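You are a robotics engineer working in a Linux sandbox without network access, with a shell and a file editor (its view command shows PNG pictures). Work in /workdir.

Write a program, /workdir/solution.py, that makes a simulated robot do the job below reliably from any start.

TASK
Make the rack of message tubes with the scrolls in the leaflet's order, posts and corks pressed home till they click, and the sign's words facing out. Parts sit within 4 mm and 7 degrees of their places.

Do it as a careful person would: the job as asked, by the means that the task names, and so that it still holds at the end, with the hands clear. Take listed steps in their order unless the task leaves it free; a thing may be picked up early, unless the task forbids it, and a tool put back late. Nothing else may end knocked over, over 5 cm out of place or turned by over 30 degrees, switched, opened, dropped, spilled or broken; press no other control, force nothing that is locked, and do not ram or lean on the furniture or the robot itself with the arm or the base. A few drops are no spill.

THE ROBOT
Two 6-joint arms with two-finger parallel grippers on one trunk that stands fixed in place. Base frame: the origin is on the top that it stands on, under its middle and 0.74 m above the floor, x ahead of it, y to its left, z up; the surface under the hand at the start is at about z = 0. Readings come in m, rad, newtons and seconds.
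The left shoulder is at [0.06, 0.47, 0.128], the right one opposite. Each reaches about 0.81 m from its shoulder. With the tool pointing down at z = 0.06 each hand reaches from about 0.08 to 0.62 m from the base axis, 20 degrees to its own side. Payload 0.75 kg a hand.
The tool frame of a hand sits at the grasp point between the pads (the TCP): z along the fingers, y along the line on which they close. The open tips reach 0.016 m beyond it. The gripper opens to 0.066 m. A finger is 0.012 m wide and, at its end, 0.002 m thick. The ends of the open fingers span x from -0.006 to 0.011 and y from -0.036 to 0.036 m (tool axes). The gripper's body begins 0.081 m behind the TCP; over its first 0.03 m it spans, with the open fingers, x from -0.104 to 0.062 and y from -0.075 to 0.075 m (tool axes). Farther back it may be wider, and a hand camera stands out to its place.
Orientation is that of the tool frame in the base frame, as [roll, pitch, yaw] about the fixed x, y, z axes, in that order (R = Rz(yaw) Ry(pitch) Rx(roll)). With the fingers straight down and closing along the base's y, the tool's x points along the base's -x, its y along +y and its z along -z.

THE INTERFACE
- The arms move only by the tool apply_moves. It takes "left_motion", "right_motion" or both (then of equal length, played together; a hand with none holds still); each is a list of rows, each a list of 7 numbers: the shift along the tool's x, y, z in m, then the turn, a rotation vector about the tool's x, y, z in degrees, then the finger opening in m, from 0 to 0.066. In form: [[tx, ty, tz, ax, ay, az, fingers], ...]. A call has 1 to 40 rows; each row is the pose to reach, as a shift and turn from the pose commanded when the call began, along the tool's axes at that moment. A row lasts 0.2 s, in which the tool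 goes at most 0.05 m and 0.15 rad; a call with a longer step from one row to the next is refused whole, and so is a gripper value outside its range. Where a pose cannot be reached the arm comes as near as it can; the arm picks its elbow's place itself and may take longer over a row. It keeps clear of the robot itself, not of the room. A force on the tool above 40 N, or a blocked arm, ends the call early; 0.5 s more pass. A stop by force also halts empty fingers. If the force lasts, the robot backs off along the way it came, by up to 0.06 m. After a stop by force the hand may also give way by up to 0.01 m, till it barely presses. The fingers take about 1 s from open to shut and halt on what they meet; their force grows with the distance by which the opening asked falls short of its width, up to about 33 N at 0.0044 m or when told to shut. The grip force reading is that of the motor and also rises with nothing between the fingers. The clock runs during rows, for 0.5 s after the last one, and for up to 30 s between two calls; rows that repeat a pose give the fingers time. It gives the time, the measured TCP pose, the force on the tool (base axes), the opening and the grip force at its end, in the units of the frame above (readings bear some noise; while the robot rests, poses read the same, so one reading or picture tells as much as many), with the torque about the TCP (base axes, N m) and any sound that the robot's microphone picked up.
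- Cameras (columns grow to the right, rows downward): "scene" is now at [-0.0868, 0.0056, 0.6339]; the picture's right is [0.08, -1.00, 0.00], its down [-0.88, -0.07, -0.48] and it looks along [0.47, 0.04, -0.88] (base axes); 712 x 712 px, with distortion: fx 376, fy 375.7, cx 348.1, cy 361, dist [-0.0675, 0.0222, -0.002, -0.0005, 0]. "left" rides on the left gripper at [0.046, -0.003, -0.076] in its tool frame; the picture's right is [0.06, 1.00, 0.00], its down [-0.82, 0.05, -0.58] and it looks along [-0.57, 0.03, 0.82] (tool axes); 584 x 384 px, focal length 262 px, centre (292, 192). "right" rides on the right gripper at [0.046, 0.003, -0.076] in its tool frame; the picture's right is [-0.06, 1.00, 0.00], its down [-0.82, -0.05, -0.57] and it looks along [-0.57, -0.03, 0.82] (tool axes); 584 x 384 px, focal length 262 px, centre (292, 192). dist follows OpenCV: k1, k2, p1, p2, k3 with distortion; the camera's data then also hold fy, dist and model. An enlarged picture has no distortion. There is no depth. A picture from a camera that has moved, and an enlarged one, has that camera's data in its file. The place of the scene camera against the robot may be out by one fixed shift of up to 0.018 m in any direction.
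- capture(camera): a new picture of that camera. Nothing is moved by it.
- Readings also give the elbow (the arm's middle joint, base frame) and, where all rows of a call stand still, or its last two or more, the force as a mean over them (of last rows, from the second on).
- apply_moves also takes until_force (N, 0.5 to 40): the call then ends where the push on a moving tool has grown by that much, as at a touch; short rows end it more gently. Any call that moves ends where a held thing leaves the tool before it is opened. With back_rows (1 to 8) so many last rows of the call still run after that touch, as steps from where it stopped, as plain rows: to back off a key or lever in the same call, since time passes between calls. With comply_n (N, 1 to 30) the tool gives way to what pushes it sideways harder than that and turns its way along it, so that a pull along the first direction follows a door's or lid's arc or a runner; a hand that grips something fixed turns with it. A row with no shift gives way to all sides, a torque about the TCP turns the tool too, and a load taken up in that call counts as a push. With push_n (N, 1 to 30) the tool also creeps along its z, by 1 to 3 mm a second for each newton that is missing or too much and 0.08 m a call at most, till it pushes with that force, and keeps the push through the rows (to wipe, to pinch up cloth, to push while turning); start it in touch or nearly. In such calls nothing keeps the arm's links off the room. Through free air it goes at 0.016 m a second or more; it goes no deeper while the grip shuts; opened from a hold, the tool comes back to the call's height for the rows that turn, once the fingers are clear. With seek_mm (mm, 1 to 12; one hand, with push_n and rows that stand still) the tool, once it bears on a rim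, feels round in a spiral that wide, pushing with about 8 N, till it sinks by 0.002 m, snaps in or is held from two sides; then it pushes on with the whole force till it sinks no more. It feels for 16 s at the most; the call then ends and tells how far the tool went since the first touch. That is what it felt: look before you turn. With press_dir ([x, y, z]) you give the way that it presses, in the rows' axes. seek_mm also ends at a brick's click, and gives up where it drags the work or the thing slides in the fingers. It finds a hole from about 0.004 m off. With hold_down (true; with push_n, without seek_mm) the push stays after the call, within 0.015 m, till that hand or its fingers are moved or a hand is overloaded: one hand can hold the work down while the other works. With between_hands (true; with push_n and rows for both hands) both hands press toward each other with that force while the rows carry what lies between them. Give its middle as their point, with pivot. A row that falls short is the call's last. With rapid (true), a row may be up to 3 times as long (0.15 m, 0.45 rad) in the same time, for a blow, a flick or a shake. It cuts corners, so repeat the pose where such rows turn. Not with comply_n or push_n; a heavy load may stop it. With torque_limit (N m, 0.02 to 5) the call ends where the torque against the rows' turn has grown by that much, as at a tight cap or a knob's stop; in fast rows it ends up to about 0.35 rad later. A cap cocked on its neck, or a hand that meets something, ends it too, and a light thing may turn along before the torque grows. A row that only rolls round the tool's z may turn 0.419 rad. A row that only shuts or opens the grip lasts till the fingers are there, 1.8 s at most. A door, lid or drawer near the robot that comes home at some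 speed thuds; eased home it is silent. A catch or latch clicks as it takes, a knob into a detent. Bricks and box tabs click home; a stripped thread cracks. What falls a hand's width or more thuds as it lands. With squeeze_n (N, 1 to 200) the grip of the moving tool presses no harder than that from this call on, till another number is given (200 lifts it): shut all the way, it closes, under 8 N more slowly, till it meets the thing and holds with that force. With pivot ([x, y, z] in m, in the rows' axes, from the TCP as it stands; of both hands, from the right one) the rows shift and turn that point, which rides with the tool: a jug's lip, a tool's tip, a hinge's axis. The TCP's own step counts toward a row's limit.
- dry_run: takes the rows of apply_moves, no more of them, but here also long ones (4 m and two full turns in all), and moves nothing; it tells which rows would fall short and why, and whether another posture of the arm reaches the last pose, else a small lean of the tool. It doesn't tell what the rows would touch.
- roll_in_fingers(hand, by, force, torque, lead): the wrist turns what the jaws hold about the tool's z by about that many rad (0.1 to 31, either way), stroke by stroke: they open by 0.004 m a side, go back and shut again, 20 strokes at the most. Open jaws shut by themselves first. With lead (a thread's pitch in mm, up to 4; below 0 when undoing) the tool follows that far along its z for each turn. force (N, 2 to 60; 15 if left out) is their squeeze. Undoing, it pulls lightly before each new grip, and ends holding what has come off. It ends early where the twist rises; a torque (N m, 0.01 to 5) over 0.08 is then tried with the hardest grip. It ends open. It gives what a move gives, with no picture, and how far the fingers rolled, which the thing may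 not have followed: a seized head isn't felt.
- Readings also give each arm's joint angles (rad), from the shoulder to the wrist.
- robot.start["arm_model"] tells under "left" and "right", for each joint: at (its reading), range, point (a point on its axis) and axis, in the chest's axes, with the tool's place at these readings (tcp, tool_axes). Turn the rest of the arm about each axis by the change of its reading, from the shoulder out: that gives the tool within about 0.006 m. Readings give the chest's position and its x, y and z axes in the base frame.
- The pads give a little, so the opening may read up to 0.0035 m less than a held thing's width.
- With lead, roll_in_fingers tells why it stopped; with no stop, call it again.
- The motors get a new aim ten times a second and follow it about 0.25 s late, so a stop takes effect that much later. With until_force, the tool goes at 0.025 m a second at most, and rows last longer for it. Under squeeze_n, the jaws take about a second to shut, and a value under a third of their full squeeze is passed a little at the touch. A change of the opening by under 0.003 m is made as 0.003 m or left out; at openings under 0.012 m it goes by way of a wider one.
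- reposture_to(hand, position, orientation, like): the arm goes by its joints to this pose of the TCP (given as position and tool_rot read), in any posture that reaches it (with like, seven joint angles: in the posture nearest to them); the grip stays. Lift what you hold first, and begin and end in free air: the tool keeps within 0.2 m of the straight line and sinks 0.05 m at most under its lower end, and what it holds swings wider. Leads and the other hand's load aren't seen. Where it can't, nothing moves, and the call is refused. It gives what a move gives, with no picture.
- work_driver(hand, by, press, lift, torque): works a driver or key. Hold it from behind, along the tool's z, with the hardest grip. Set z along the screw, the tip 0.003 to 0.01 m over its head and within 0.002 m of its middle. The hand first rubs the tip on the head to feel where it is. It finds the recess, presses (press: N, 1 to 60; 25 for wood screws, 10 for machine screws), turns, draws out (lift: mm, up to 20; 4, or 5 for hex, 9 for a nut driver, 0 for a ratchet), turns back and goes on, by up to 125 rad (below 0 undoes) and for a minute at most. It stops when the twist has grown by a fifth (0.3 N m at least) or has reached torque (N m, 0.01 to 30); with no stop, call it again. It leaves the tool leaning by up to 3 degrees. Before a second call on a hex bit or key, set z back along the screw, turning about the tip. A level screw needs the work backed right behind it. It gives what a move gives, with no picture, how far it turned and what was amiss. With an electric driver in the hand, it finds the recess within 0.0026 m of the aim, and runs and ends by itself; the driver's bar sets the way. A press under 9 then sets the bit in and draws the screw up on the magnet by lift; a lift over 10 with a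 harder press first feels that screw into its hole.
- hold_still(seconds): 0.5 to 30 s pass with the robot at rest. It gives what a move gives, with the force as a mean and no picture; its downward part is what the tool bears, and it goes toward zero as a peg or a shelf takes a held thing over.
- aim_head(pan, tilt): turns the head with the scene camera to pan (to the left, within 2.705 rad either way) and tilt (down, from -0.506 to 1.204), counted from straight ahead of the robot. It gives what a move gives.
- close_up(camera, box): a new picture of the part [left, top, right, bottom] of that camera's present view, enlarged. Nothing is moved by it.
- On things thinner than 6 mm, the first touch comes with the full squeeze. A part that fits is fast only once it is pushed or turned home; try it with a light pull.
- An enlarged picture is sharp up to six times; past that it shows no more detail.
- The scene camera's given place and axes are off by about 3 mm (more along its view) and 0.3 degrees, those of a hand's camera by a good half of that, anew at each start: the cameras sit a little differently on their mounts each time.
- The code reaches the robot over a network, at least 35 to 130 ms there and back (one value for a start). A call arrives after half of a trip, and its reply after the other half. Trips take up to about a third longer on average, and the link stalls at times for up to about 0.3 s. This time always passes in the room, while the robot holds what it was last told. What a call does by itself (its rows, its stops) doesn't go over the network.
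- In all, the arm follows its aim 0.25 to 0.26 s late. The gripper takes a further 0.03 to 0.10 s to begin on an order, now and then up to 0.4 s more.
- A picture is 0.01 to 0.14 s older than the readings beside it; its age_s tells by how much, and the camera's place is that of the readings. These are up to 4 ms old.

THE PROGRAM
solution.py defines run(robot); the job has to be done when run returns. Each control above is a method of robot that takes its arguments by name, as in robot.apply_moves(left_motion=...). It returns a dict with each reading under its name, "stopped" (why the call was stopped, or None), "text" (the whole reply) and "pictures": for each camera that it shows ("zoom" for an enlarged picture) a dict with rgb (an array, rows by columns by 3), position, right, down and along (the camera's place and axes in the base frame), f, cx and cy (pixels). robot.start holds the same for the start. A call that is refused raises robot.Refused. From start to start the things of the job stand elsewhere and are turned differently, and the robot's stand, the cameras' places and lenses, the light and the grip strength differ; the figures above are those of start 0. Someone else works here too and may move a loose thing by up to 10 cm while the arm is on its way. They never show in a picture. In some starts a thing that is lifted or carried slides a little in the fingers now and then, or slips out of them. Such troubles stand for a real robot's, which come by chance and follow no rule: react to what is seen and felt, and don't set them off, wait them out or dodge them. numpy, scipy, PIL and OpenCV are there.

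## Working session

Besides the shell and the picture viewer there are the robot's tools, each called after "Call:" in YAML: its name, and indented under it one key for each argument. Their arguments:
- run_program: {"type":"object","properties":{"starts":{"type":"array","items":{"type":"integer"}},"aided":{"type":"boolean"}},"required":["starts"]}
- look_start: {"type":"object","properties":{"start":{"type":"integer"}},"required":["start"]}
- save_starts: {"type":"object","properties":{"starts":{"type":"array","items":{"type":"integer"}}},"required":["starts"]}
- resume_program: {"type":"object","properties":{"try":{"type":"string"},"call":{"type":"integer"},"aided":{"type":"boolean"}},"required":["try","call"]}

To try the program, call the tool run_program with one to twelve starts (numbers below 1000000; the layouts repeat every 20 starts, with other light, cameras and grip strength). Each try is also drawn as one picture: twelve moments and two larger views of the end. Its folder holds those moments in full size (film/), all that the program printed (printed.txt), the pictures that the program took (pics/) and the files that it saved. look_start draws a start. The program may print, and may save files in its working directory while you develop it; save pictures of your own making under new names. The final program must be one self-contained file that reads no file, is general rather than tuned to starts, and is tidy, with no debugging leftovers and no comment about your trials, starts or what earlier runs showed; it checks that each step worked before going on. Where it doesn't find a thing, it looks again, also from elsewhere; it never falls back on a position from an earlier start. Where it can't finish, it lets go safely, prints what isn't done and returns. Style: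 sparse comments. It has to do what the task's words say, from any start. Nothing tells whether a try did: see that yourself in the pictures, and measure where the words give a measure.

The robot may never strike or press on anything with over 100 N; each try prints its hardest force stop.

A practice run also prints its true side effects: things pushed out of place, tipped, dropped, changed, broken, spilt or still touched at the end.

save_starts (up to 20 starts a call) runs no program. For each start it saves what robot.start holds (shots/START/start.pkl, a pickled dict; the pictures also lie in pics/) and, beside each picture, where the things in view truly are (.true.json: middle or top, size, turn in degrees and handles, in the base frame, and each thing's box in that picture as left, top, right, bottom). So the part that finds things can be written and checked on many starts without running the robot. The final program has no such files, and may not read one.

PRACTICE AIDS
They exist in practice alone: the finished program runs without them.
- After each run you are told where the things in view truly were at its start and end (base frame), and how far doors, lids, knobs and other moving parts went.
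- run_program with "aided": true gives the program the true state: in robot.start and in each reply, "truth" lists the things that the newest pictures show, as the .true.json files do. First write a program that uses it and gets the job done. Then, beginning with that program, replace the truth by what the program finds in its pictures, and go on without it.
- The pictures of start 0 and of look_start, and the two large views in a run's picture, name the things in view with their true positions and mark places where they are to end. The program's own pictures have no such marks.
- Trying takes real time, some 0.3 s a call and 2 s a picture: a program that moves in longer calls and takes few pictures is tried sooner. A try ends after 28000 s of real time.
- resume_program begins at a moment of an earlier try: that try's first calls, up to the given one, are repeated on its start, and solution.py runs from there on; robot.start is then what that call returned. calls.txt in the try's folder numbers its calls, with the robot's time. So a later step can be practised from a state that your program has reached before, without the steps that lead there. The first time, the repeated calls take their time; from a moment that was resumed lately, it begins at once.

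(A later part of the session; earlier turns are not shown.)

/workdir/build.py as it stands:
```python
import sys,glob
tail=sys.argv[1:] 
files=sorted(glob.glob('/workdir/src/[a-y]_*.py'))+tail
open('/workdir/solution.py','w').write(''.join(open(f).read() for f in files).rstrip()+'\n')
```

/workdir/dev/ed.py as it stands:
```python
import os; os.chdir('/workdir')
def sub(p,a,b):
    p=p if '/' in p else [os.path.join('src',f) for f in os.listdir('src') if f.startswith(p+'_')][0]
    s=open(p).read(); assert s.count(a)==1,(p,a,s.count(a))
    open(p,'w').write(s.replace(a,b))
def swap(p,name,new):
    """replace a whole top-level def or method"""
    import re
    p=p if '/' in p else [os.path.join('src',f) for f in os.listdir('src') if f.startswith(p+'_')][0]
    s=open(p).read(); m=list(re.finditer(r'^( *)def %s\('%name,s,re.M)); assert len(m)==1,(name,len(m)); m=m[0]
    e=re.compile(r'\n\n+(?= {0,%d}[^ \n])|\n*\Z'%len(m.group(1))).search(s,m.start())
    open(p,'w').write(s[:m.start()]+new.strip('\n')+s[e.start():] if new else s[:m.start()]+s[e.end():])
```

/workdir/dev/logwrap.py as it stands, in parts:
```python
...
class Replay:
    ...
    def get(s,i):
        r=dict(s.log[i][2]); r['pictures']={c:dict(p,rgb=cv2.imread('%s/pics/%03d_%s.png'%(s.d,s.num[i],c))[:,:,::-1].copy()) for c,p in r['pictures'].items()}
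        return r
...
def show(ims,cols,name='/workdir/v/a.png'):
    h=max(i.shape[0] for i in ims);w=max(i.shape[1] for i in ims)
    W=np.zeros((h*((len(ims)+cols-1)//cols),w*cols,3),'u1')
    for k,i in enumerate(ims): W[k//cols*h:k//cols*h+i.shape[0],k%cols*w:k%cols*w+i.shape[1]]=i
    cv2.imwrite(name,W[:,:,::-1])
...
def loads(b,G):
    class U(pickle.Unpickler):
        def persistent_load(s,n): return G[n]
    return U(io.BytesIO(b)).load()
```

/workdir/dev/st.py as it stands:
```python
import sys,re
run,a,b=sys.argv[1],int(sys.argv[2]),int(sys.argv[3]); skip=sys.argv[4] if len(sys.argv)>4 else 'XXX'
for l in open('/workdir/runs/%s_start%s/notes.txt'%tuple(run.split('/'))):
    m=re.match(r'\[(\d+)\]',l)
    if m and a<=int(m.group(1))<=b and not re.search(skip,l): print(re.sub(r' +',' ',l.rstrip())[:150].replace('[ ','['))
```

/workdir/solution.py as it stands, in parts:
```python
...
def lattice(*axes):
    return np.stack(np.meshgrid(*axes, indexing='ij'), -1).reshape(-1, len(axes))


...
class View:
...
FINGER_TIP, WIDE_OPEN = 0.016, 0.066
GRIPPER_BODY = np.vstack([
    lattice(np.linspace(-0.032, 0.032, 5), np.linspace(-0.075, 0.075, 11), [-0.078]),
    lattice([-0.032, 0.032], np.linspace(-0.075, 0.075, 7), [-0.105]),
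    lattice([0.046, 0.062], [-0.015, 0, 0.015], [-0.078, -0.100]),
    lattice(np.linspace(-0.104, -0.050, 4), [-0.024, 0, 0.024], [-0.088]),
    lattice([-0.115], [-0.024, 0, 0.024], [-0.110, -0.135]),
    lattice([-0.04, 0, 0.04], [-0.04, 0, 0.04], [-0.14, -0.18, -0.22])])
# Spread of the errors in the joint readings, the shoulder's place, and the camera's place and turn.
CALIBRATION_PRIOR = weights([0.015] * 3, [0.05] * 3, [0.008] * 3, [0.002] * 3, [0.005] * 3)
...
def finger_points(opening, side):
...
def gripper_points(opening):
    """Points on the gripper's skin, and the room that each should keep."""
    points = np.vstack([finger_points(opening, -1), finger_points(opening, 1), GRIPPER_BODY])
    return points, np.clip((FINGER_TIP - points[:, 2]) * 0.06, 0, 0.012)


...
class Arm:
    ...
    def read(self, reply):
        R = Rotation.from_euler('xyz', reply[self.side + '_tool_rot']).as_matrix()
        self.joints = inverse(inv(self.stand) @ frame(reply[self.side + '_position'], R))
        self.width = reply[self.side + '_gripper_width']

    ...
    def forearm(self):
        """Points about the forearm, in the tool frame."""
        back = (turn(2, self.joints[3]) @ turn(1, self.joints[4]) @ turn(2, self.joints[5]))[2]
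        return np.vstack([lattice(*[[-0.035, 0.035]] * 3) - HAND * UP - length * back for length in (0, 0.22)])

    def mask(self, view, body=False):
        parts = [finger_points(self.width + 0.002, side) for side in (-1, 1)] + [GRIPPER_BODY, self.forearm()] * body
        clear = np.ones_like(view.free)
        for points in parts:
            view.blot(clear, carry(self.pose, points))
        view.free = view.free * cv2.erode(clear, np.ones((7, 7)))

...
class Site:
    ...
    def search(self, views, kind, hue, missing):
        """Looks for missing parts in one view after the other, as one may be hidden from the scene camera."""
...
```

```bash
cd /workdir; sed -n 1,175p src/d_find.py; cat dev/devtail.py
```

```text
# ---------------------------------------------------------------- finding things

WHITE = ('tube', 'post')
PLATE_STAND, HOLE_FLOOR, LEAFLET_LEAN = 0.008, 0.003, 0.535
LEAST_SCORE, TRUSTED_SCORE, SURE_SCORE = 0.5, 0.92, 1.05
# Glass shows weaker edges and colour than the other parts.
GLASS_SHARE = 0.78


def ramp(value, low, high):
    return np.clip((value - low) / (high - low), 0, 1)


def tones(view):
    """The picture's colours with the camera's cast taken out: the mat is near (-0.7, 0.3), the table (0.3, 0)."""
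    if view.tones is None:
        c, g = (cv2.GaussianBlur(a, (0, 0), 1.2) for a in (view.warmth, view.green))
        lit = (view.free > 0.5) & (view.grey > np.log(45)) & (view.image.max(2) < 248)
        mat = lit & (view.teal > 0.9)
        cold, teal = (np.median(a[mat]) if mat.sum() > 500 else usual for a, usual in ((c, -0.75), (g, 0.3)))
        wood = lit & (c > cold + 0.85)
        warm = np.median(c[wood]) if wood.sum() > 3000 else cold + 1.12
        view.tones = np.dstack([(c - warm) / (warm - cold) + 0.3, g - teal + 0.3]).astype('f4')
    return view.tones


def likeness(view, kind, hue=None):
    """How much each pixel has the colour of such a thing, from 0 to 1."""
    c, g = np.moveaxis(tones(view), 2, 0)
    glare = 0.14 * ramp(view.image[..., 0], 225, 252) + 0.04 * ramp(view.image[..., 1], 235, 252)
    if kind == 'tube':
        like = ramp(c, -0.58, -0.48) * ramp(c + glare, 0.25, 0.17) * ramp(g, 0.3, 0.22) * ramp(view.grey, 3.9, 4.3)
    elif kind == 'post':
        like = ramp(c, -0.3, -0.2) * ramp(c + glare, 0.23, 0.16) * ramp(view.grey, 4.2, 4.7)
    elif kind == 'cork':
        like = ramp(c, 0.33, 0.43) * ramp(g, 0.16, 0.08) * ramp(g, -0.25, -0.15)
    elif kind == 'sign':
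        like = ramp(g, -0.15, -0.3) * ramp(c, -0.1, 0.05)
    elif kind == 'scroll':
        like = ramp(np.hypot(c - hue[0], g - hue[1]), 0.3, 0.15)
    else:
        like = ramp(c, 0.0, 0.2) * ramp(g, -0.3, -0.15)
    return (like * view.free).astype('f4')


def resting(kind):
    """The ways in which a thing can rest, as turns and the height of its middle over the floor."""
    thing = Thing(kind, np.eye(4))
    half = thing.length / 2
    if kind in ROUND:
        ways = [(np.eye(3), half)] + [(turn(0, np.pi), half)] * (kind == 'cork')
        return ways + [(turn(2, a * DEG) @ turn(1, np.pi / 2), thing.radius) for a in range(0, 360, 15)]
    yaws = [turn(2, a * DEG) for a in range(-90, 90, 6)]
    return [(R, half + stand) for R in yaws for stand in ((PLATE_STAND, 0) if kind == 'plate' else (0,))]


def probes(view, thing, R, middles):
    """Pixels on and just beside a thing for each place of its middle."""
    if thing.kind not in ROUND:
        (hx, hy), h = thing.solids[0][0], thing.length / 2
        on = lattice([-0.8 * hx, 0.8 * hx], np.linspace(-0.92, 0.92, 7) * hy, [h] if hx > 0.01 else [0, 0.7 * h])
        off = np.vstack([lattice([hx + 0.005], np.linspace(-0.9, 0.9, 5) * hy, [h + 0.003]),
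                         lattice([-hx - 0.005], np.linspace(-0.9, 0.9, 5) * hy, [-h - 0.005]),
                         lattice([-0.5 * hx, 0.5 * hx], [-hy - 0.009, hy + 0.009], [0])])
        return (view.project(middles[:, None] + P @ R.T) for P in (on, off))
    rays = unit(middles - view.eye)[:, None]
    axis = R[:, 2]
    side = unit(np.cross(rays, axis + 1e-4))
    ahead = np.cross(side, rays)
    low, high = {'post': (-0.025, 0.015), 'cork': (-0.002, 0.0105)}.get(thing.kind, np.array([-0.5, 0.5]) * thing.length)
    spine = middles[:, None] + np.linspace(low, high, 6 if thing.kind != 'cork' else 2)[:, None] * axis
    cap = thing.radius * abs(rays @ axis)[..., None] * ahead
    ends = np.concatenate([spine[:, :1] - 0.6 * cap, spine[:, -1:] + 0.6 * cap], 1)
    on = [spine + k * thing.radius * side for k in (-0.65, 0, 0.65)] + [ends]
    off = [spine + k * (thing.radius + 0.004) * side for k in (-1, 1)]
    beyond = middles[:, None] + np.array([[-0.5], [0.5]]) * thing.length * axis + np.array([[-1], [1]]) * (cap + 0.004 * ahead)
    off += [beyond + k * thing.radius * side for k in (-0.4, 0.4)]
    return (view.project(np.concatenate(P, 1)) for P in (on, off))


def colour_score(views, thing, R, middles):
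    """How much more of the thing's colour lies within its outline than around it."""
    total, weight = 0, 1e-6
    for view in views:
        like, clear = view.likeness
        on, off = probes(view, thing, R, middles)
        seen = view.sample(clear, on).mean(1)
        inside = view.sample(like, on).mean(1) / (seen + 1e-6)
        around = view.sample(like, off).mean(1) / np.maximum(view.sample(clear, off).mean(1), 0.5)
        w = seen ** 2 * (1 if view is views[0] else np.clip(0.2 / norm(middles - view.eye, axis=1), 0, 0.8) ** 2)
        total, weight = total + w * (inside - 0.7 * around), weight + w
    return total / np.maximum(weight, 0.3)


def map_likeness(view, kind, hue, known):
    """Keeps the likeness with the view, leaving out the known things that are of such a colour."""
    clear = view.free.copy()
    for thing in known:
        if thing.kind in ('leaflet', kind) or (thing.kind in WHITE) == (kind in WHITE):
            view.blot(clear, carry(thing.pose, thing.corners()))
    view.likeness = likeness(view, kind, hue) * clear, clear


def guesses(views, kind, hue, area, count):
    """Groups of rival poses of rest, within the area (two corners), whose outline holds the thing's colour."""
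    thing, view = Thing(kind, np.eye(4), hue), views[0]
    like = view.likeness[0]
    xy = lattice(*(np.arange(lo, hi, 0.003 if kind in ROUND else 0.004) for lo, hi in zip(*area)))
    outside = (abs(xy) - MAT_HALF).max(1)
    size = int(2.2 * min(thing.radius, 0.007) * view.f / norm(np.r_[xy.mean(0), 0] - view.eye)) + 1
    near = cv2.blur(like, (size, size))
    found = []
    for R, height in resting(kind):
        middles = np.c_[xy, floor_at(xy) + height]
        upright = abs(R[2, 2]) > 0.5
        if kind in ROUND and upright:
            middles = middles[(outside < 0) | (outside > 0.6 * thing.radius)]
        spot = [0, 0, 0.012 - height] if kind == 'tube' and upright else R @ [0.8 * thing.radius * (kind == 'plate'), 0, 0]
        middles = middles[view.sample(near, view.project(middles + spot)) > 0.3]
        if len(middles):
            middles = middles[np.argsort(-colour_score(views[:1], thing, R, middles))[:count * (60 if upright else 12)]]
            found += [(score, R, m) for score, m in zip(colour_score(views, thing, R, middles), middles) if score > 0.2]
    if not found:
        return
    _, turns, middles = (np.array(a) for a in zip(*sorted(found, key=lambda f: -f[0])))
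    axes = turns[:, :, 2 if kind in ROUND else 1]
    sight = unit(middles - view.eye)
    left = np.ones(len(middles), bool)
    while left.any():
        lead = left.argmax()
        apart = np.cross(middles - middles[lead], sight[lead])
        lengthwise = unit(np.cross(axes[lead], sight[lead]))
        sideways = norm(apart - np.outer(apart @ lengthwise, lengthwise), axis=1)
        group = left & (sideways < 0.014) & (norm(apart, axis=1) < max(0.018, 0.45 * thing.length))
        left &= ~group
        poses = []
        while group.any() and len(poses) < {'cork': 7, 'tube': 4, 'post': 3, 'scroll': 3}.get(kind, 1):
            i = group.argmax()
            group &= (abs(axes @ axes[i]) < 0.85) | (norm((middles - middles[i]) * [1, 1, 4], axis=1) > 0.025)
            poses.append(frame(middles[i], turns[i]) @ frame([0, 0, -thing.length / 2]))
        flip = {'base': frame(R=turn(2, np.pi)), 'post': FLIPS['post'], 'cork': FLIPS['cork']}.get(kind)
        poses += [pose @ flip for pose in poses if flip is not None]
        yield [Thing(kind, pose, hue) for pose in poses]


def in_block(kind, hue, known):
    """Such things as they would stand in the holes of their block."""
    return [Thing(kind, block.pose @ frame([x, y, HOLE_FLOOR]), hue)
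            for block in known if block.kind == kind + ' block' for x, y, _ in HOLES[block.kind]]


def visible_edges(view, thing, others):
    edges = thing.contour(view.eye)
    world = placed(thing.pose, edges)
    keep = view.sees(world[:, :3]) & (world[:, 2] > floor_at(world) - 0.002)
    near = [t for t in others if t is not thing and (t.kind, thing.kind) != ('tube', 'scroll')
            and norm(np.cross(t.middle - view.eye, unit(thing.middle - view.eye))) < 0.2]
    return edges[keep & ~hidden_by(near, view.eye, world[:, :3])], len(edges)


def search_edges(thing, views, others, prior, reach):
    """The nudge that lays most of the thing's edges on steps in colour (cross-entropy search)."""
    tables = []
    for view in views:
        edges = placed(thing.pose, visible_edges(view, thing, others)[0])
        score, s, uv, n = view.profiles(edges, reach * view.f / norm(thing.middle - view.eye))
        slope = ((view.project(edges[:, None, :3] + 1e-4 * np.eye(3)) - uv[:, None]) * n[:, None]).sum(2) / 1e-4
        J = np.c_[slope, np.cross(edges[:, :3] - thing.middle, slope)] / (s[1] - s[0])
        tables.append((view, (score / (score + 0.12)).astype('f4'), J))
    random = np.random.default_rng(0)
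    mean = np.zeros(6)
    spread = inv(prior + weights([0.6 * reach] * 3, [0.6 * reach / norm(thing.corners().std(0))] * 3))
    for _ in range(5):
        X = random.multivariate_normal(mean, spread, 500)
        X[0] = mean


import sys,os,time,pickle,traceback,functools; sys.path.insert(0,'/workdir/dev')
import logwrap
np.set_printoptions(precision=1,suppress=True,linewidth=200)
QUIET=[]; IMG={}; ROBOT=None; LOG=[]; SITE=None
def calls(): return len(ROBOT.log)-1 if isinstance(ROBOT,logwrap.Rec) else ROBOT.i
def note(*a):
    t='[%d] '%calls()+' '.join('%.3g'%x if isinstance(x,(float,np.floating)) else str(x) for x in a)
    if isinstance(ROBOT,logwrap.Rec): open('notes.txt','a').write(t+'\n')
    else: LOG.append(t)
def picture(view,things,col=(255,0,0)):
    img=IMG.get(id(view.rgb),(0,None))[1]
    for t in things: img=logwrap.draw(view,placed(t.pose,visible_edges(view,t,SITE.things if SITE and t.bearer not in SITE.arms else [])[0]),col,img=img)
    if len(IMG)>6: IMG.pop(next(iter(IMG)))
    IMG[id(view.rgb)]=view.rgb,img; d='' if isinstance(ROBOT,logwrap.Rec) else '/workdir/v/'
    cv2.imwrite(d+'o%04d%s.jpg'%(calls(),'s'*(view.rgb.shape[1]!=584)),(view.rgb if img is None else img)[:,:,::-1],[1,92])
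def wrap(robot):
    global ROBOT
    ROBOT=robot if isinstance(robot,logwrap.Replay) else logwrap.Rec(robot); return ROBOT
def hook(owner,name):
    def deco(f):
        old=owner[name] if isinstance(owner,dict) else getattr(owner,name)
        new=lambda *a,**k: f(old,*a,**k)
        if isinstance(owner,dict): owner[name]=new
        else: setattr(owner,name,new)
    return deco
G=globals()
@hook(G,'refit')
def _(old,thing,views,others,prior,reach):
    c=frame([0,0,thing.length/2]); b=thing.pose@c; r=old(thing,views,others,prior,reach)
    note('  fit',thing.kind,'r%d'%(reach*1e3),offset(thing.pose@c,b)*1e3,r,'' if getattr(views[0],'located',1) else 'unlocated')
    for v in views:
        if reach<.01 and not QUIET: picture(v,[thing],(255,255,0) if thing.bearer in SITE.arms else (255,0,0))
    return r
@hook(Arm,'peck')
def _(old,s,goal,*a):
    old(s,goal,*a); note('  peck',-s.error(goal,s.held.seat[:3,3] if s.held else np.zeros(3))*1e3,'push %.1f'%s.push)
@hook(G,'enter')
def _(old,arm,*a,**k):
    note('ENTER',arm.held.kind,arm.side,'tilt',tilt(arm.pose)); r=old(arm,*a,**k); note('ENTERED',int(r)); return r
@hook(G,'let_go')
def _(old,site,arm,b,pose):
    note('LETGO',arm.held.kind,(arm.held.at()-pose[:3,3])*1e3); old(site,arm,b,pose)
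@hook(Arm,'sink')
def _(old,s,goal,about,*a):
    n=calls(); r=old(s,goal,about,*a); note('  sink',calls()-n,-s.error(goal,about)*1e3,'push %.1f'%s.push,s.robot.heard); return r
@hook(Arm,'bear')
def _(old,s,f,about,*a):
    old(s,f,about,*a); note('   bear',f,-s.error(a[0],about)*1e3,'F',ROBOT.log[-1][2][s.side+'_ft_force'] if isinstance(ROBOT,logwrap.Rec) else '',s.robot.heard)
@hook(Arm,'grip')
def _(old,s,*a,**k):
    old(s,*a,**k); note('  grip',a[0]*1e3,s.width*1e3)
def tilt(T): return round(np.arccos(-T[2,2])/DEG)
@hook(G,'plan')
def _(old,site,things,goal,*a,**k):
    t=time.process_time(); r=old(site,things,goal,*a,**k)
    if r[1]: note('PLAN',r[1].kind,'cost',r[0],r[2].side,'from',r[1].middle*1e3,'up %.1f'%r[1].pose[2,2],'pitch',round(np.arctan2(-r[3][0,2],-r[3][2,2])/DEG),'goal' if r[4] is goal else (r[4][:3,3]*1e3,round(r[4][2,2])),'cpu %.1f'%(time.process_time()-t))
    else: note('PLAN none',things[0].kind)
    return r
@hook(Site,'survey')
def _(old,s,*a):
    QUIET.append(1)
    try: r=old(s,*a)
    finally: QUIET.pop()
    note('SURVEY',' '.join('%s%s:%.2f'%(t.kind[0],(t.middle*1e3).round().astype(int),t.score) for t in s.things if t.kind in ROUND and not t.bearer and hasattr(t,'score'))); picture(s.scene,s.things); return r
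@hook(Site,'in_order')
def _(old,s,h):
    r=old(s,h); note('ORDER',[[tuple(x) for x in h].index(x) for x in r],np.array(r).ravel()*100); return r
@hook(G,'withdraw')
def _(old,s):
    note('RECOVER'); return old(s)
@hook(G,'inspect')
def _(old,s,part,y):
    r=old(s,part,y); note('INSPECT',part.kind,int(r[0]),r[1]*1e3); return r
@hook(G,'refit_ends')
def _(old,t,*a):
    z=t.pose[:3,2].copy(); s=t.surety; r=old(t,*a)
    if t.surety!=s: note('ENDS',t.kind,'up %.1f'%t.pose[2,2],s,t.surety,'FLIPPED'*int(z@t.pose[:3,2]<0))
    return r
@hook(Site,'__init__')
def _(old,s,*a):
    global SITE; SITE=s; old(s,*a)
@hook(Setback,'__init__')
def _(old,s,*a):
    old(s,*a); note('SETBACK',*a)
def dump(site,k):
    L=site.robot; keep=L.robot,L.start,getattr(site,'scene',None); L.robot=L.start=site.scene=None
    try: open('state%02d_%d.pkl'%(k,calls()),'wb').write(logwrap.dumps(site,G))
    finally:
        L.robot,L.start,site.scene=keep
STEP=[0]
@hook(G,'persist')
def _(old,site,action,*a):
    if isinstance(ROBOT,logwrap.Rec): dump(site,STEP[0]); ROBOT.save()
    note('STEP',STEP[0],*a[:2]); STEP[0]+=1
    return old(site,action,*a)
@hook(G,'run')
def _(old,robot):
    global SITE
    robot=wrap(robot)
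    try:
        if os.path.exists('/workdir/dev/resume.txt') and robot.start['t']>1:
            f=[l for l in open('/workdir/dev/resume.txt').read().split() if abs(pickle.load(open(os.path.dirname(l)+'/log.pkl','rb'))[int(l[:-4].split('_')[-1])][2]['t']-robot.start['t'])<.2][0]
            site=SITE=logwrap.loads(open(f,'rb').read(),G); site.robot.robot=robot; STEP[0]=int(os.path.basename(f)[5:7])
            for step in list(steps(site))[STEP[0]:]: persist(site,*step)
            retire(site)
        else: old(robot)
    except Trouble as e: print('not done',e)
    except logwrap.Done: raise
    except Exception as e: note(traceback.format_exc()); print('CRASH',repr(e)[:200])
    finally: robot.save()
```

```bash
cd /workdir; ls runs/027_start50/state2*; python3 dev/st.py 027/50 606 760 'xxxx' | cut -c1-170 | head -90; cat dev/z2.py; cat dev/fin.py
```

```text
runs/027_start50/state20_600.pkl
[606] sink 1 [-1. 0.4 -1.4 -4.9 5.5 10.3] push -4.0 snap
[607] grip 0 4
[612] fit sign r4 [-0. -1.8 -0.2 -3.5 11. 4.4] 0.633
[612] fit sign r12 [-0.2 -0.4 0.5 -19.9 13.6 -0.9] 0.741
[612] fit base r5 [-0.3 -0.1 0.4 0.4 -0.1 0.6] 0.568
[612] ENTER sign right tilt 15
[613] peck [0.1 -0.1 -2.3 -3.6 -3.2 -3.9] push -1.7
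[614] peck [1.4 -0.2 0.3 2.7 -1.3 0.8] push 0.4
[615] peck [0.1 0.4 1.4 5.4 -4.4 -1.9] push 2.3
[616] sink 1 [-0.4 0.9 2. 7.4 -5.4 -0.9] push 4.2 snap
[617] peck [1.6 0.8 2.1 4.6 -1.4 -0.3] push 0.2
[619] sink 2 [1.7 2.2 3. 9.4 -6.4 -2.1] push 4.6 snap
[620] peck [1.5 -0.3 2. 5.6 -1.5 -2.9] push 2.2
[621] sink 1 [0.6 -1.7 2.9 7.6 -1.5 0.1] push 4.6 snap
[622] peck [0.3 1.5 2.3 5.7 -1.4 5.2] push 0.9
[624] sink 2 [-0.1 1.8 0.3 5.5 -3.4 2.6] push 3.5 snap
[624] ENTERED 1
[627] sink 2 [0.2 0.6 6.8 -3.9 4. -0.9] push 4.1 snap
[630] sink 2 [0.1 0.2 6.3 1.9 -3. -0.8] push 5.2 snap
[634] sink 3 [-0. 1.1 5.5 -1.2 -1. -4.3] push 5.7 snap
[636] grip 12.5 12
[637] LETGO sign [13.2 3.4 1. ]
[639] grip 12.5 12
[642] fit base r5 [2.3 2.4 -0.1 0.6 0.8 -1.4] 0.569
[642] INSPECT sign 1 24.3
[642] RECOVER
[647] fit base r5 [-0.3 0. 0.3 0.6 1.8 0. ] 0.665
[647] INSPECT sign 1 23.8
[647] PLAN sign cost 6.68 left from [-12.1 1.1 41.1] up 1.0 pitch 0 goal cpu 0.0
[650] fit sign r7 [4.2 2.5 -0.1 0.1 4.1 -12.7] 0.619
[653] sink 1 [-0.1 1.9 -0.7 1.4 0.2 4. ] push 3.0 snap
[654] grip 0 4
[657] sink 2 [0. 0.3 6.9 -1.8 3.2 5. ] push 5.5 snap
[659] sink 1 [0.3 -1.1 6.2 -3.1 -0.9 -1. ] push 4.9 snap
[662] sink 2 [0.4 0.3 6.9 -2.1 -2. -3.9] push 6.9 snap
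[664] grip 12.5 12.9
[665] LETGO sign [15.4 3.5 0.1]
[667] grip 12.5 12.9
[670] fit base r5 [2.4 -1.4 0.1 -0. 0.8 4.4] 0.571
[670] INSPECT sign 1 35
[670] RECOVER
[672] grip 20.9 21.1
[676] fit base r5 [-0.1 -0.1 0.3 0.9 1.7 0.5] 0.664
[676] INSPECT sign 1 34.5
[676] PLAN sign cost 6.32 left from [-9.8 -0.6 43.8] up 1.0 pitch 0 goal cpu 0.0
[679] fit sign r7 [3.9 -0.6 0. 0.3 3.3 -7.6] 0.54
[683] sink 2 [-0. 0.1 -0.8 -3.1 0.6 1.6] push 1.9 snap
[684] grip 0 4
[687] sink 2 [0.2 0.1 7.2 -2. 0.1 0. ] push 6.1 snap
[689] sink 1 [0.5 -0.8 6.8 -4.1 -1.8 2. ] push 5.8 snap
[692] sink 2 [0.1 0.3 6.9 -0. -0.1 -4. ] push 5.8 snap
[694] grip 12.5 12.9
[695] LETGO sign [14.1 -0.5 0.1]
[697] grip 12.5 12.9
[700] fit base r5 [0.8 -0.9 0.2 0.3 -1.1 0.9] 0.588
[700] INSPECT sign 1 11
[700] RECOVER
[702] grip 20.9 21.1
[706] fit base r5 [0.1 -0. -0.1 0.2 -2.2 0.2] 0.701
[706] INSPECT sign 1 11
[706] PLAN sign cost 29.6 left from [-8.9 -1.5 37.4] up 1.0 pitch 0 goal cpu 0.0
[709] fit sign r7 [4.8 -3.1 -0.1 0.3 0.7 -7. ] 0.553
[709] SETBACK no room for the left hand with the sign
[709] RECOVER
[711] grip 20.9 21.1
[748] fit base r5 [0.1 -0. 0.1 0.7 -7.4 0.6] 0.768
[748] fit tube block r5 [0. -0.2 0.1 -0.7 -3.9 -0.3] 0.871
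[748] fit scroll block r5 [0.3 -0.2 -0.2 -0.4 -0.9 -0.2] 0.889
[748] fit sign r5 [0.3 3.4 -0.1 1. 0.6 -49.9] 0.483
[748] SURVEY
[748] PLAN none sign
[748] PLAN none sign
[748] PLAN none sign
[748] PLAN none sign
[748] SETBACK the sign can't be gripped as it is needed
[748] RECOVER
import sys; sys.path.insert(0,'/workdir/dev')
exec(open('/workdir/solution.py').read())
import glob
for run,src in [a.split(':') for a in sys.argv[1:]]:
    d='/workdir/runs/%s_start%s'%tuple(run.split('/'))
    f=glob.glob('/workdir/runs/%s_start%s/state20_*'%(src,run.split('/')[1]))[0]; ROBOT=logwrap.Replay(d); n=int(f[:-4].split('_')[-1]); ROBOT.i=n*(src==run[:3])
    s=SITE=logwrap.loads(open(f,'rb').read(),G); s.mishaps=[]; s.robot.robot=ROBOT; QUIET[:]=[1]; s.attempt=0
    def play(self,*a,_o=Arm.play,**k):
        _o(self,*a,**k)
        T=inv(s.place('sign'))@self.pose@frame([PAD_X,0,0.016])
        y=T[:3,1]*np.sign(T[0,1])
        if T[2,3]<.028 and abs(T[1,3])<.02: print(calls(),T[:3,3]*1e3,'lean %.1f'%(np.arcsin(y[2])/DEG),'w %.1f'%(self.width*1e3))
    old=Arm.play; Arm.play=play
    try: install(s,'sign',0.0)
    except logwrap.Done as e: print(e)
    Arm.play=old
import pickle,glob,sys,re
for d in sorted(glob.glob('/workdir/runs/%s_start*'%sys.argv[1])):
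    L=pickle.load(open(d+'/log.pkl','rb'))
    t=[e[2]['truth'] for e in L if e[2].get('truth')]
    if not t: print(d[-11:],'no truth'); continue
    t0,t=t[0],t[-1]
    g=lambda k,f:[f(x) for x in t if k in x['name']]
    p=g('plate',lambda x:x['centre'])
    print(d[-11:],'plate',p,g('plate',lambda x:x['yaw']),'sign',g('sign',lambda x:(x['centre'],x['tilt'])),'tilt',max([0]+[x['tilt'] for x in t if 'sign' not in x['name']]),
      {k:sorted(set(g(k,lambda x:round(x['centre'][2]*1e3)))) for k in('post','tube','scroll','cork')})
```

```bash
cd /workdir; cat dev/z3.py; cat dev/pics.py; sed -n 175,333p src/d_find.py; cat dev/logwrap.py | head -80
```

```text
import sys; sys.path.insert(0,'/workdir/dev')
exec(open('/workdir/solution.py').read())
import glob
ims=[]
for run,k,n in (('024/40',2,94),('024/40',2,137),('024/43',8,286),('024/41',20,616)):
    d='/workdir/runs/%s_start%s'%tuple(run.split('/')); ROBOT=logwrap.Replay(d)
    s=SITE=logwrap.loads(open(glob.glob(d+'/state%02d_*'%k)[0],'rb').read(),G)
    r=ROBOT.get(n); v=View(r['pictures']['zoom'],s.eye)
    q=[e[2] for e in ROBOT.log[:n+1] if 'left_position' in e[2]][-1]
    for a in s.arms: a.read(q); a.mask(v,True)
    ims.append(cv2.resize((v.rgb*(0.45+0.55*v.free[...,None])).astype('u1'),(380,380)))
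logwrap.show(ims,4)
import cv2,sys,glob
sys.path.insert(0,'/workdir/dev'); import logwrap
ims=[]
for a in sys.argv[1:]:
    d,ns=a.split(':'); d=glob.glob('/workdir/runs/%s_start%s'%tuple(d.split('/')))[0]; fs=sorted(glob.glob(d+'/o*.jpg'))
    for n in ns.split(','):
        f=fs[int(n)] if n[0]=='-' else d+'/o%04d%s.jpg'%(int(n.rstrip('s')),'s'*n.endswith('s'))
        im=cv2.imread(f)[:,:,::-1]
        if im.shape[:2]==(384,584): im=im[:,100:484]
        if im.shape[1]<800: im=cv2.resize(im,(400,400),interpolation=cv2.INTER_AREA)
        ims.append(im)
logwrap.show(ims,min(4,len(ims)) if ims[0].shape[1]<800 else 1)
        X[0] = mean
        gain = -0.5 * ((X @ prior) * X).sum(1)
        for view, score, J in tables:
            if len(J):
                where = np.dstack(np.broadcast_arrays(X @ J.T + score.shape[1] // 2, np.arange(len(J))))
                gain += 0.7 * view.sample(score, where).sum(1)
        best = X[np.argsort(-gain)[:12]]
        mean, spread = best[0], np.cov(best.T) + 0.05 * spread
    return mean


def fit(thing, views, others, prior, reach):
    """Moves the thing by up to the reach, till its edges lie on those in the pictures."""
    centre = frame([0, 0, thing.length / 2])
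    start = thing.pose @ centre
    if thing.kind in ROUND:
        prior = prior + 1e6 * np.outer(*[np.r_[0, 0, 0, thing.pose[:3, 2]]] * 2)
    x = search_edges(thing, views, others, prior, reach)
    thing.pose = nudged(start, x) @ inv(centre)

    def misfit(x):
        pose = nudged(start, x)
        return np.concatenate([((v.project(carry(pose, P)) - q) * n).sum(1) for v, P, q, n in found])

    for reach in (0.0012, 0.0007):
        found = []
        for view in views:
            edges, _ = visible_edges(view, thing, others)
            pixels = max(1.5, reach * view.f / norm(thing.middle - view.eye))
            strength, q, n = view.find_edges(placed(thing.pose, edges), pixels)
            ok = strength > 0.04
            found.append((view, edges[ok, :3] - centre[:3, 3], q[ok], n[ok] / pixels * ramp(strength[ok, None], -0.1, 0.2)))
        x, _ = solve(misfit, prior * 3, 0.45, x, 3)
        thing.pose = nudged(start, x) @ inv(centre)


def support(thing, views, others):
    """The share of the thing's edges that the pictures bear out."""
    total = count = 0
    for view in views:
        edges, whole = visible_edges(view, thing, others)
        edges = placed(thing.pose, edges)
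        near = max(0.8, 0.0004 * view.f / norm(thing.middle - view.eye))
        strength, q, n = view.find_edges(edges, 2.5 * near)
        miss = ((view.project(edges[:, :3]) - q) * n).sum(1)
        total += (ramp(strength, 0.03, 0.15) * np.exp(-0.5 * (miss / near) ** 2)).sum()
        count += len(edges) + 0.1 * (whole - len(edges))
    return total / max(count, 1)


def enough(thing, level):
    return level * (GLASS_SHARE if thing.kind == 'tube' else 1)


def refit(thing, views, others, prior, reach):
    fit(thing, views, others, prior, reach)
    return support(thing, views, others)


def refit_ends(thing, views, others, prior, reach):
    """Like refit, but turns a part end for end once all its pictures so far speak for that."""
    if thing.kind not in UNLIKE_ENDS or thing.kind == 'post' and thing.standing and not thing.bearer:
        return refit(thing, views, others, prior, reach)
    rival = Thing(thing.kind, thing.pose @ FLIPS[thing.kind])
    own, other = (refit(t, views, [t for t in others if t is not thing], prior, reach) for t in (thing, rival))
    thing.surety = min(thing.surety, 0.1) + own - other
    if thing.surety < 0:
        thing.pose, thing.surety = rival.pose, -thing.surety
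    return max(own, other)


def prior_about(thing, pivot, shifts, turns):
    """How freely the thing may shift along, and turn about, the axes of the pivot frame."""
    A = np.kron(np.eye(2), pivot[:3, :3].T)
    A[:3, 3:] = pivot[:3, :3].T @ np.cross(np.eye(3), pivot[:3, 3] - thing.middle).T
    return A.T @ weights(shifts, turns) @ A


def rest_prior(thing):
    """How freely a thing that rests on the table or the mat may differ from a guess."""
    to_rim = abs((abs(thing.middle[:2]) - MAT_HALF).max())
    lying = thing.kind in ROUND and abs(thing.pose[2, 2]) < 0.9
    if lying and to_rim < thing.length / 2 + 0.012:
        return weights([0.01, 0.01, 0.005], [0.2] * 3)
    rise = 0.004 if thing.kind == 'plate' else 0.0007
    return weights([0.01, 0.01, rise], [0.005, 0.005, 0.3])


def witnesses(thing, views):
    """The first view, and the two others that show the thing best."""
    corners = carry(thing.pose, thing.corners())
    worth = [view.sees(corners).mean() ** 3 / norm(thing.middle - view.eye) for view in views[1:]]
    return views[:1] + [views[1 + i] for i in np.argsort(worth)[::-1][:2] if worth[i] > 1]


def appraise(thing, views, known):
    """Fits a guess and tells how well it is borne out in edges and colour."""
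    views = witnesses(thing, views)
    reach = 0.008 if thing.kind in ROUND else 0.014
    fit(thing, views[:1], known, rest_prior(thing), reach)
    if len(views) > 1:
        fit(thing, views, known, rest_prior(thing), 0.005)
    thing.colour = colour_score(views, thing, thing.pose[:3, :3], thing.middle[None])[0]
    thing.edge = support(thing, views, known)
    steep = abs(thing.pose[2, 2])
    unlikely = 0.2 * (steep > 0.9 and abs(lowest(thing) - floor_at(thing.middle)) > 0.006) + 0.06 * (0.1 < steep < 0.9)
    unlikely += 0.04 * (thing.kind == 'cork' and not thing.standing)
    return thing.edge + 0.5 * thing.colour - unlikely * (thing.kind in ROUND)


def overlap(view, a, b):
    """The share of the smaller outline that two things have in common."""
    hulls = [cv2.convexHull(view.project(carry(t.pose, t.corners())).astype('f4')) for t in (a, b)]
    return cv2.intersectConvexConvex(*hulls)[0] / min(cv2.contourArea(h) for h in hulls)


def clash(view, a, b):
    sunk = distances(b.footprints(), carry(a.pose, a.corners())).min() < -0.003
    if b.kind not in ROUND and a.kind in ROUND:
        return sunk and not a.standing or a.kind == 'cork' and overlap(view, a, b) > 0.8
    return sunk or overlap(view, a, b) > (0.75 if a.kind == b.kind else 0.9)


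def find(views, kind, count, area, known, hue=None):
    """The best borne out things of a kind beside the known ones, so many at the most."""
    for view in views:
        map_likeness(view, kind, hue, known)
    housed = [t for t in in_block(kind, hue, known) if (area[0] < t.at()[:2]).all() and (t.at()[:2] < area[1]).all()
              and colour_score(views, t, t.pose[:3, :3], t.middle[None])[0] > 0.15]
    found, spare = [], 2 + bool(housed)
    for group in itertools.chain([housed], guesses(views, kind, hue, area, count)):
        group = [t for t in group if not any(overlap(views[0], t, other) > 0.8 for other in found)]
        for thing in group:
            thing.score = appraise(thing, views, known)
        good = [t for t in group if t.score > LEAST_SCORE and not any(clash(views[0], t, other) for other in known)]
        ranked, found = sorted(found + good, key=lambda t: -t.score), []
        for thing in ranked:
            if not any(clash(views[0], thing, other) for other in found):
                found.append(thing)
        spare -= bool(group) and (len(found) >= count or not good)
        if spare < 0 or len(found) >= count and found[count - 1].score > SURE_SCORE:
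            break
    return found[:count]


def find_leaflet(view):
    """The leaflet leans back behind the mat, and is the only thing there that is full of print."""
    (_, half), _, height = SOLIDS['leaflet'][0]
    ys, zs = np.arange(-0.7, 0.7, 0.002), np.arange(0.4 * height, height, 0.002)
    sheet = carry(frame([MAT_HALF[0] + 0.03, 0, 0], turn(1, LEAFLET_LEAN)), lattice([0], ys, zs))
    grey = view.sample(view.grey, view.project(sheet)).reshape(len(ys), len(zs))
    ink = ramp(cv2.morphologyEx(grey, cv2.MORPH_BLACKHAT, np.ones((7, 7))), 0.1, 0.3).mean(1)
    y = ys[np.convolve(ramp(ink, 0.02, 0.08), np.hanning(int(half / 0.001) + 20) ** 0.2, 'same').argmax()]
    tries = [Thing('leaflet', frame([MAT_HALF[0] + dx, y + dy, 0], turn(1, LEAFLET_LEAN)))
             for dx, dy in lattice([0.025, 0.05], [-0.03, -0.01, 0.01])]
    scores = [refit(t, [view], [], weights([0.02, 0.02, 0.002], [0.003, 0.02, 0.03]), 0.02) for t in tries]
    return [tries[np.argmax(scores)]] if max(scores) > 0.3 else []


import pickle,glob,cv2,numpy as np
class Rec:
    def __init__(s,robot):
        s.r=robot; s.start=robot.start; s.Refused=robot.Refused; s.log=[('start',{},s.strip(robot.start))]; s.truth=robot.start.get('truth')
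    def strip(s,r):
        return {a:(b if a!='pictures' else {c:{x:y for x,y in p.items() if x!='rgb'} for c,p in b.items()}) for a,b in r.items() if a!='truth' or r['pictures']}
    def __getattr__(s,n):
        def f(**k):
            r=getattr(s.r,n)(**k); s.log.append((n,k,s.strip(r))); s.truth=r.get('truth'); return r
        return f
    def save(s): pickle.dump(s.log,open('log.pkl','wb'))
class Done(Exception): pass
class Replay:
    class Refused(Exception): pass
    def __init__(s,d,stop=None):
        s.d=d; s.log=pickle.load(open(d+'/log.pkl','rb')); s.i=0; s.stop=stop; s.num=dict(zip([i for i,l in enumerate(s.log) if l[2]['pictures']],sorted({int(f.split('/')[-1].split('_')[0]) for f in glob.glob(d+'/pics/*.png')}))); s.start=s.get(0); s.truth=s.start.get('truth')
    def get(s,i):
        r=dict(s.log[i][2]); r['pictures']={c:dict(p,rgb=cv2.imread('%s/pics/%03d_%s.png'%(s.d,s.num[i],c))[:,:,::-1].copy()) for c,p in r['pictures'].items()}
        return r
    def __getattr__(s,n):
        def f(**k):
            s.i+=1
            if s.i>=len(s.log) or s.i==s.stop or s.log[s.i][0]!=n: raise Done((s.i,n))
            r=s.get(s.i); s.truth=r.get('truth',s.truth); return r
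        return f
    def save(s): pass
def draw(v,P,col=(255,0,0),img=None,k=1):
    img=cv2.resize(v.rgb,None,fx=k,fy=k,interpolation=cv2.INTER_CUBIC) if img is None else img
    for u in (v.project(P[:,:3])+.5)*k-.5:
        if abs(u).max()<5000: cv2.circle(img,tuple((u*8).astype(int)),6,col,-1,cv2.LINE_AA,3)
    return img
def show(ims,cols,name='/workdir/v/a.png'):
    h=max(i.shape[0] for i in ims);w=max(i.shape[1] for i in ims)
    W=np.zeros((h*((len(ims)+cols-1)//cols),w*cols,3),'u1')
    for k,i in enumerate(ims): W[k//cols*h:k//cols*h+i.shape[0],k%cols*w:k%cols*w+i.shape[1]]=i
    cv2.imwrite(name,W[:,:,::-1])
import io
def dumps(obj,G):
    class P(pickle.Pickler):
        def persistent_id(s,o):
            if isinstance(o,type) and G.get(o.__name__) is o and o.__name__ in ('Site','Thing','Arm','View','Space','Link'): return o.__name__
        def reducer_override(s,o):
            if type(o).__name__ in ('Site','Thing','Arm','View','Space','Link'): return _new,(type(o),),o.__dict__
            return NotImplemented
    f=io.BytesIO(); P(f).dump(obj); return f.getvalue()
def _new(c): return c.__new__(c)
def loads(b,G):
    class U(pickle.Unpickler):
        def persistent_load(s,n): return G[n]
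    return U(io.BytesIO(b)).load()
```

```bash
cd /workdir; export OMP_NUM_THREADS=1 OPENBLAS_NUM_THREADS=1; cp -r src src_bak_027; cat > /tmp/e1.py <<'EOF'
exec(open('/workdir/dev/ed.py').read())
sub('e','''GRIPPER_BODY = np.vstack([
    lattice(np.linspace(-0.032, 0.032, 5), np.linspace(-0.075, 0.075, 11), [-0.078]),
    lattice([-0.032, 0.032], np.linspace(-0.075, 0.075, 7), [-0.105]),
    lattice([0.046, 0.062], [-0.015, 0, 0.015], [-0.078, -0.100]),
    lattice(np.linspace(-0.104, -0.050, 4), [-0.024, 0, 0.024], [-0.088]),
    lattice([-0.115], [-0.024, 0, 0.024], [-0.110, -0.135]),
    lattice([-0.04, 0, 0.04], [-0.04, 0, 0.04], [-0.14, -0.18, -0.22])])
''','''# Points on the fingers' rail, the camera, the hand's overhang and the wrist.
GRIPPER_BODY = [
    np.vstack([lattice(np.linspace(-0.032, 0.032, 5), np.linspace(-0.075, 0.075, 11), [-0.078]),
               lattice([-0.032, 0.032], np.linspace(-0.075, 0.075, 7), [-0.105])]),
    lattice([0.030, 0.046, 0.062], [-0.015, 0, 0.015], [-0.078, -0.100]),
    np.vstack([lattice(np.linspace(-0.104, -0.032, 5), [-0.024, 0, 0.024], [-0.088]),
               lattice([-0.115, -0.032], [-0.024, 0, 0.024], [-0.110, -0.135])]),
    lattice([-0.04, 0, 0.04], [-0.04, 0, 0.04], [-0.105, -0.14, -0.18, -0.22])]
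''')
sub('e','finger_points(opening, 1), GRIPPER_BODY])','finger_points(opening, 1), *GRIPPER_BODY])')
sub('e','+ [GRIPPER_BODY, self.forearm()] * body','+ [*GRIPPER_BODY, self.forearm()] * body')
EOF
python3 /tmp/e1.py; python3 build.py dev/devtail.py; grep -n "ENTER sign" runs/027_start*/notes.txt runs/024_start*/notes.txt | awk -F: '!s[$1]++'
cat > dev/z3.py <<'EOF'
import sys; sys.path.insert(0,'/workdir/dev')
exec(open('/workdir/solution.py').read())
import glob,re
ims=[]
for run in sys.argv[1:]:
    run,k,n=run.split(':')
    d='/workdir/runs/%s_start%s'%tuple(run.split('/')); ROBOT=logwrap.Replay(d)
    n=int(re.search(r'\[(\d+)\] ENTER '+n,open(d+'/notes.txt').read()).group(1)) if not n.isdigit() else int(n)
    s=SITE=logwrap.loads(open(glob.glob(d+'/state%02d_*'%int(k))[0],'rb').read(),G)
    r=ROBOT.get(n); v=View(r['pictures']['zoom'],s.eye)
    q=[e[2] for e in ROBOT.log[:n+1] if 'left_position' in e[2]][-1]
    for a in s.arms: a.read(q); a.mask(v,True)
    ims.append(cv2.resize((v.rgb*(0.55+0.45*v.free[...,None])).astype('u1'),(400,400)))
logwrap.show(ims,4)
EOF
python3 dev/z3.py 027/49:20:sign 027/50:20:sign 027/53:20:sign 027/54:20:sign 027/55:20:sign 027/58:20:sign 027/59:20:sign 024/41:20:sign
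```

```text
runs/027_start49/notes.txt:701:[784] ENTER sign right tilt 15
runs/027_start50/notes.txt:582:[612] ENTER sign right tilt 15
runs/027_start53/notes.txt:611:[625] ENTER sign right tilt 9
runs/027_start54/notes.txt:621:[690] ENTER sign right tilt 9
runs/027_start55/notes.txt:755:[777] ENTER sign right tilt 9
runs/027_start58/notes.txt:614:[634] ENTER sign right tilt 9
runs/027_start59/notes.txt:572:[601] ENTER sign right tilt 15
runs/024_start40/notes.txt:610:[625] ENTER sign right tilt 15
runs/024_start41/notes.txt:597:[616] ENTER sign right tilt 15
runs/024_start42/notes.txt:629:[654] ENTER sign right tilt 14
runs/024_start43/notes.txt:653:[706] ENTER sign right tilt 15
runs/024_start44/notes.txt:654:[685] ENTER sign right tilt 15
runs/024_start45/notes.txt:589:[624] ENTER sign right tilt 15
runs/024_start46/notes.txt:606:[638] ENTER sign right tilt 15
runs/024_start47/notes.txt:597:[635] ENTER sign right tilt 14
```

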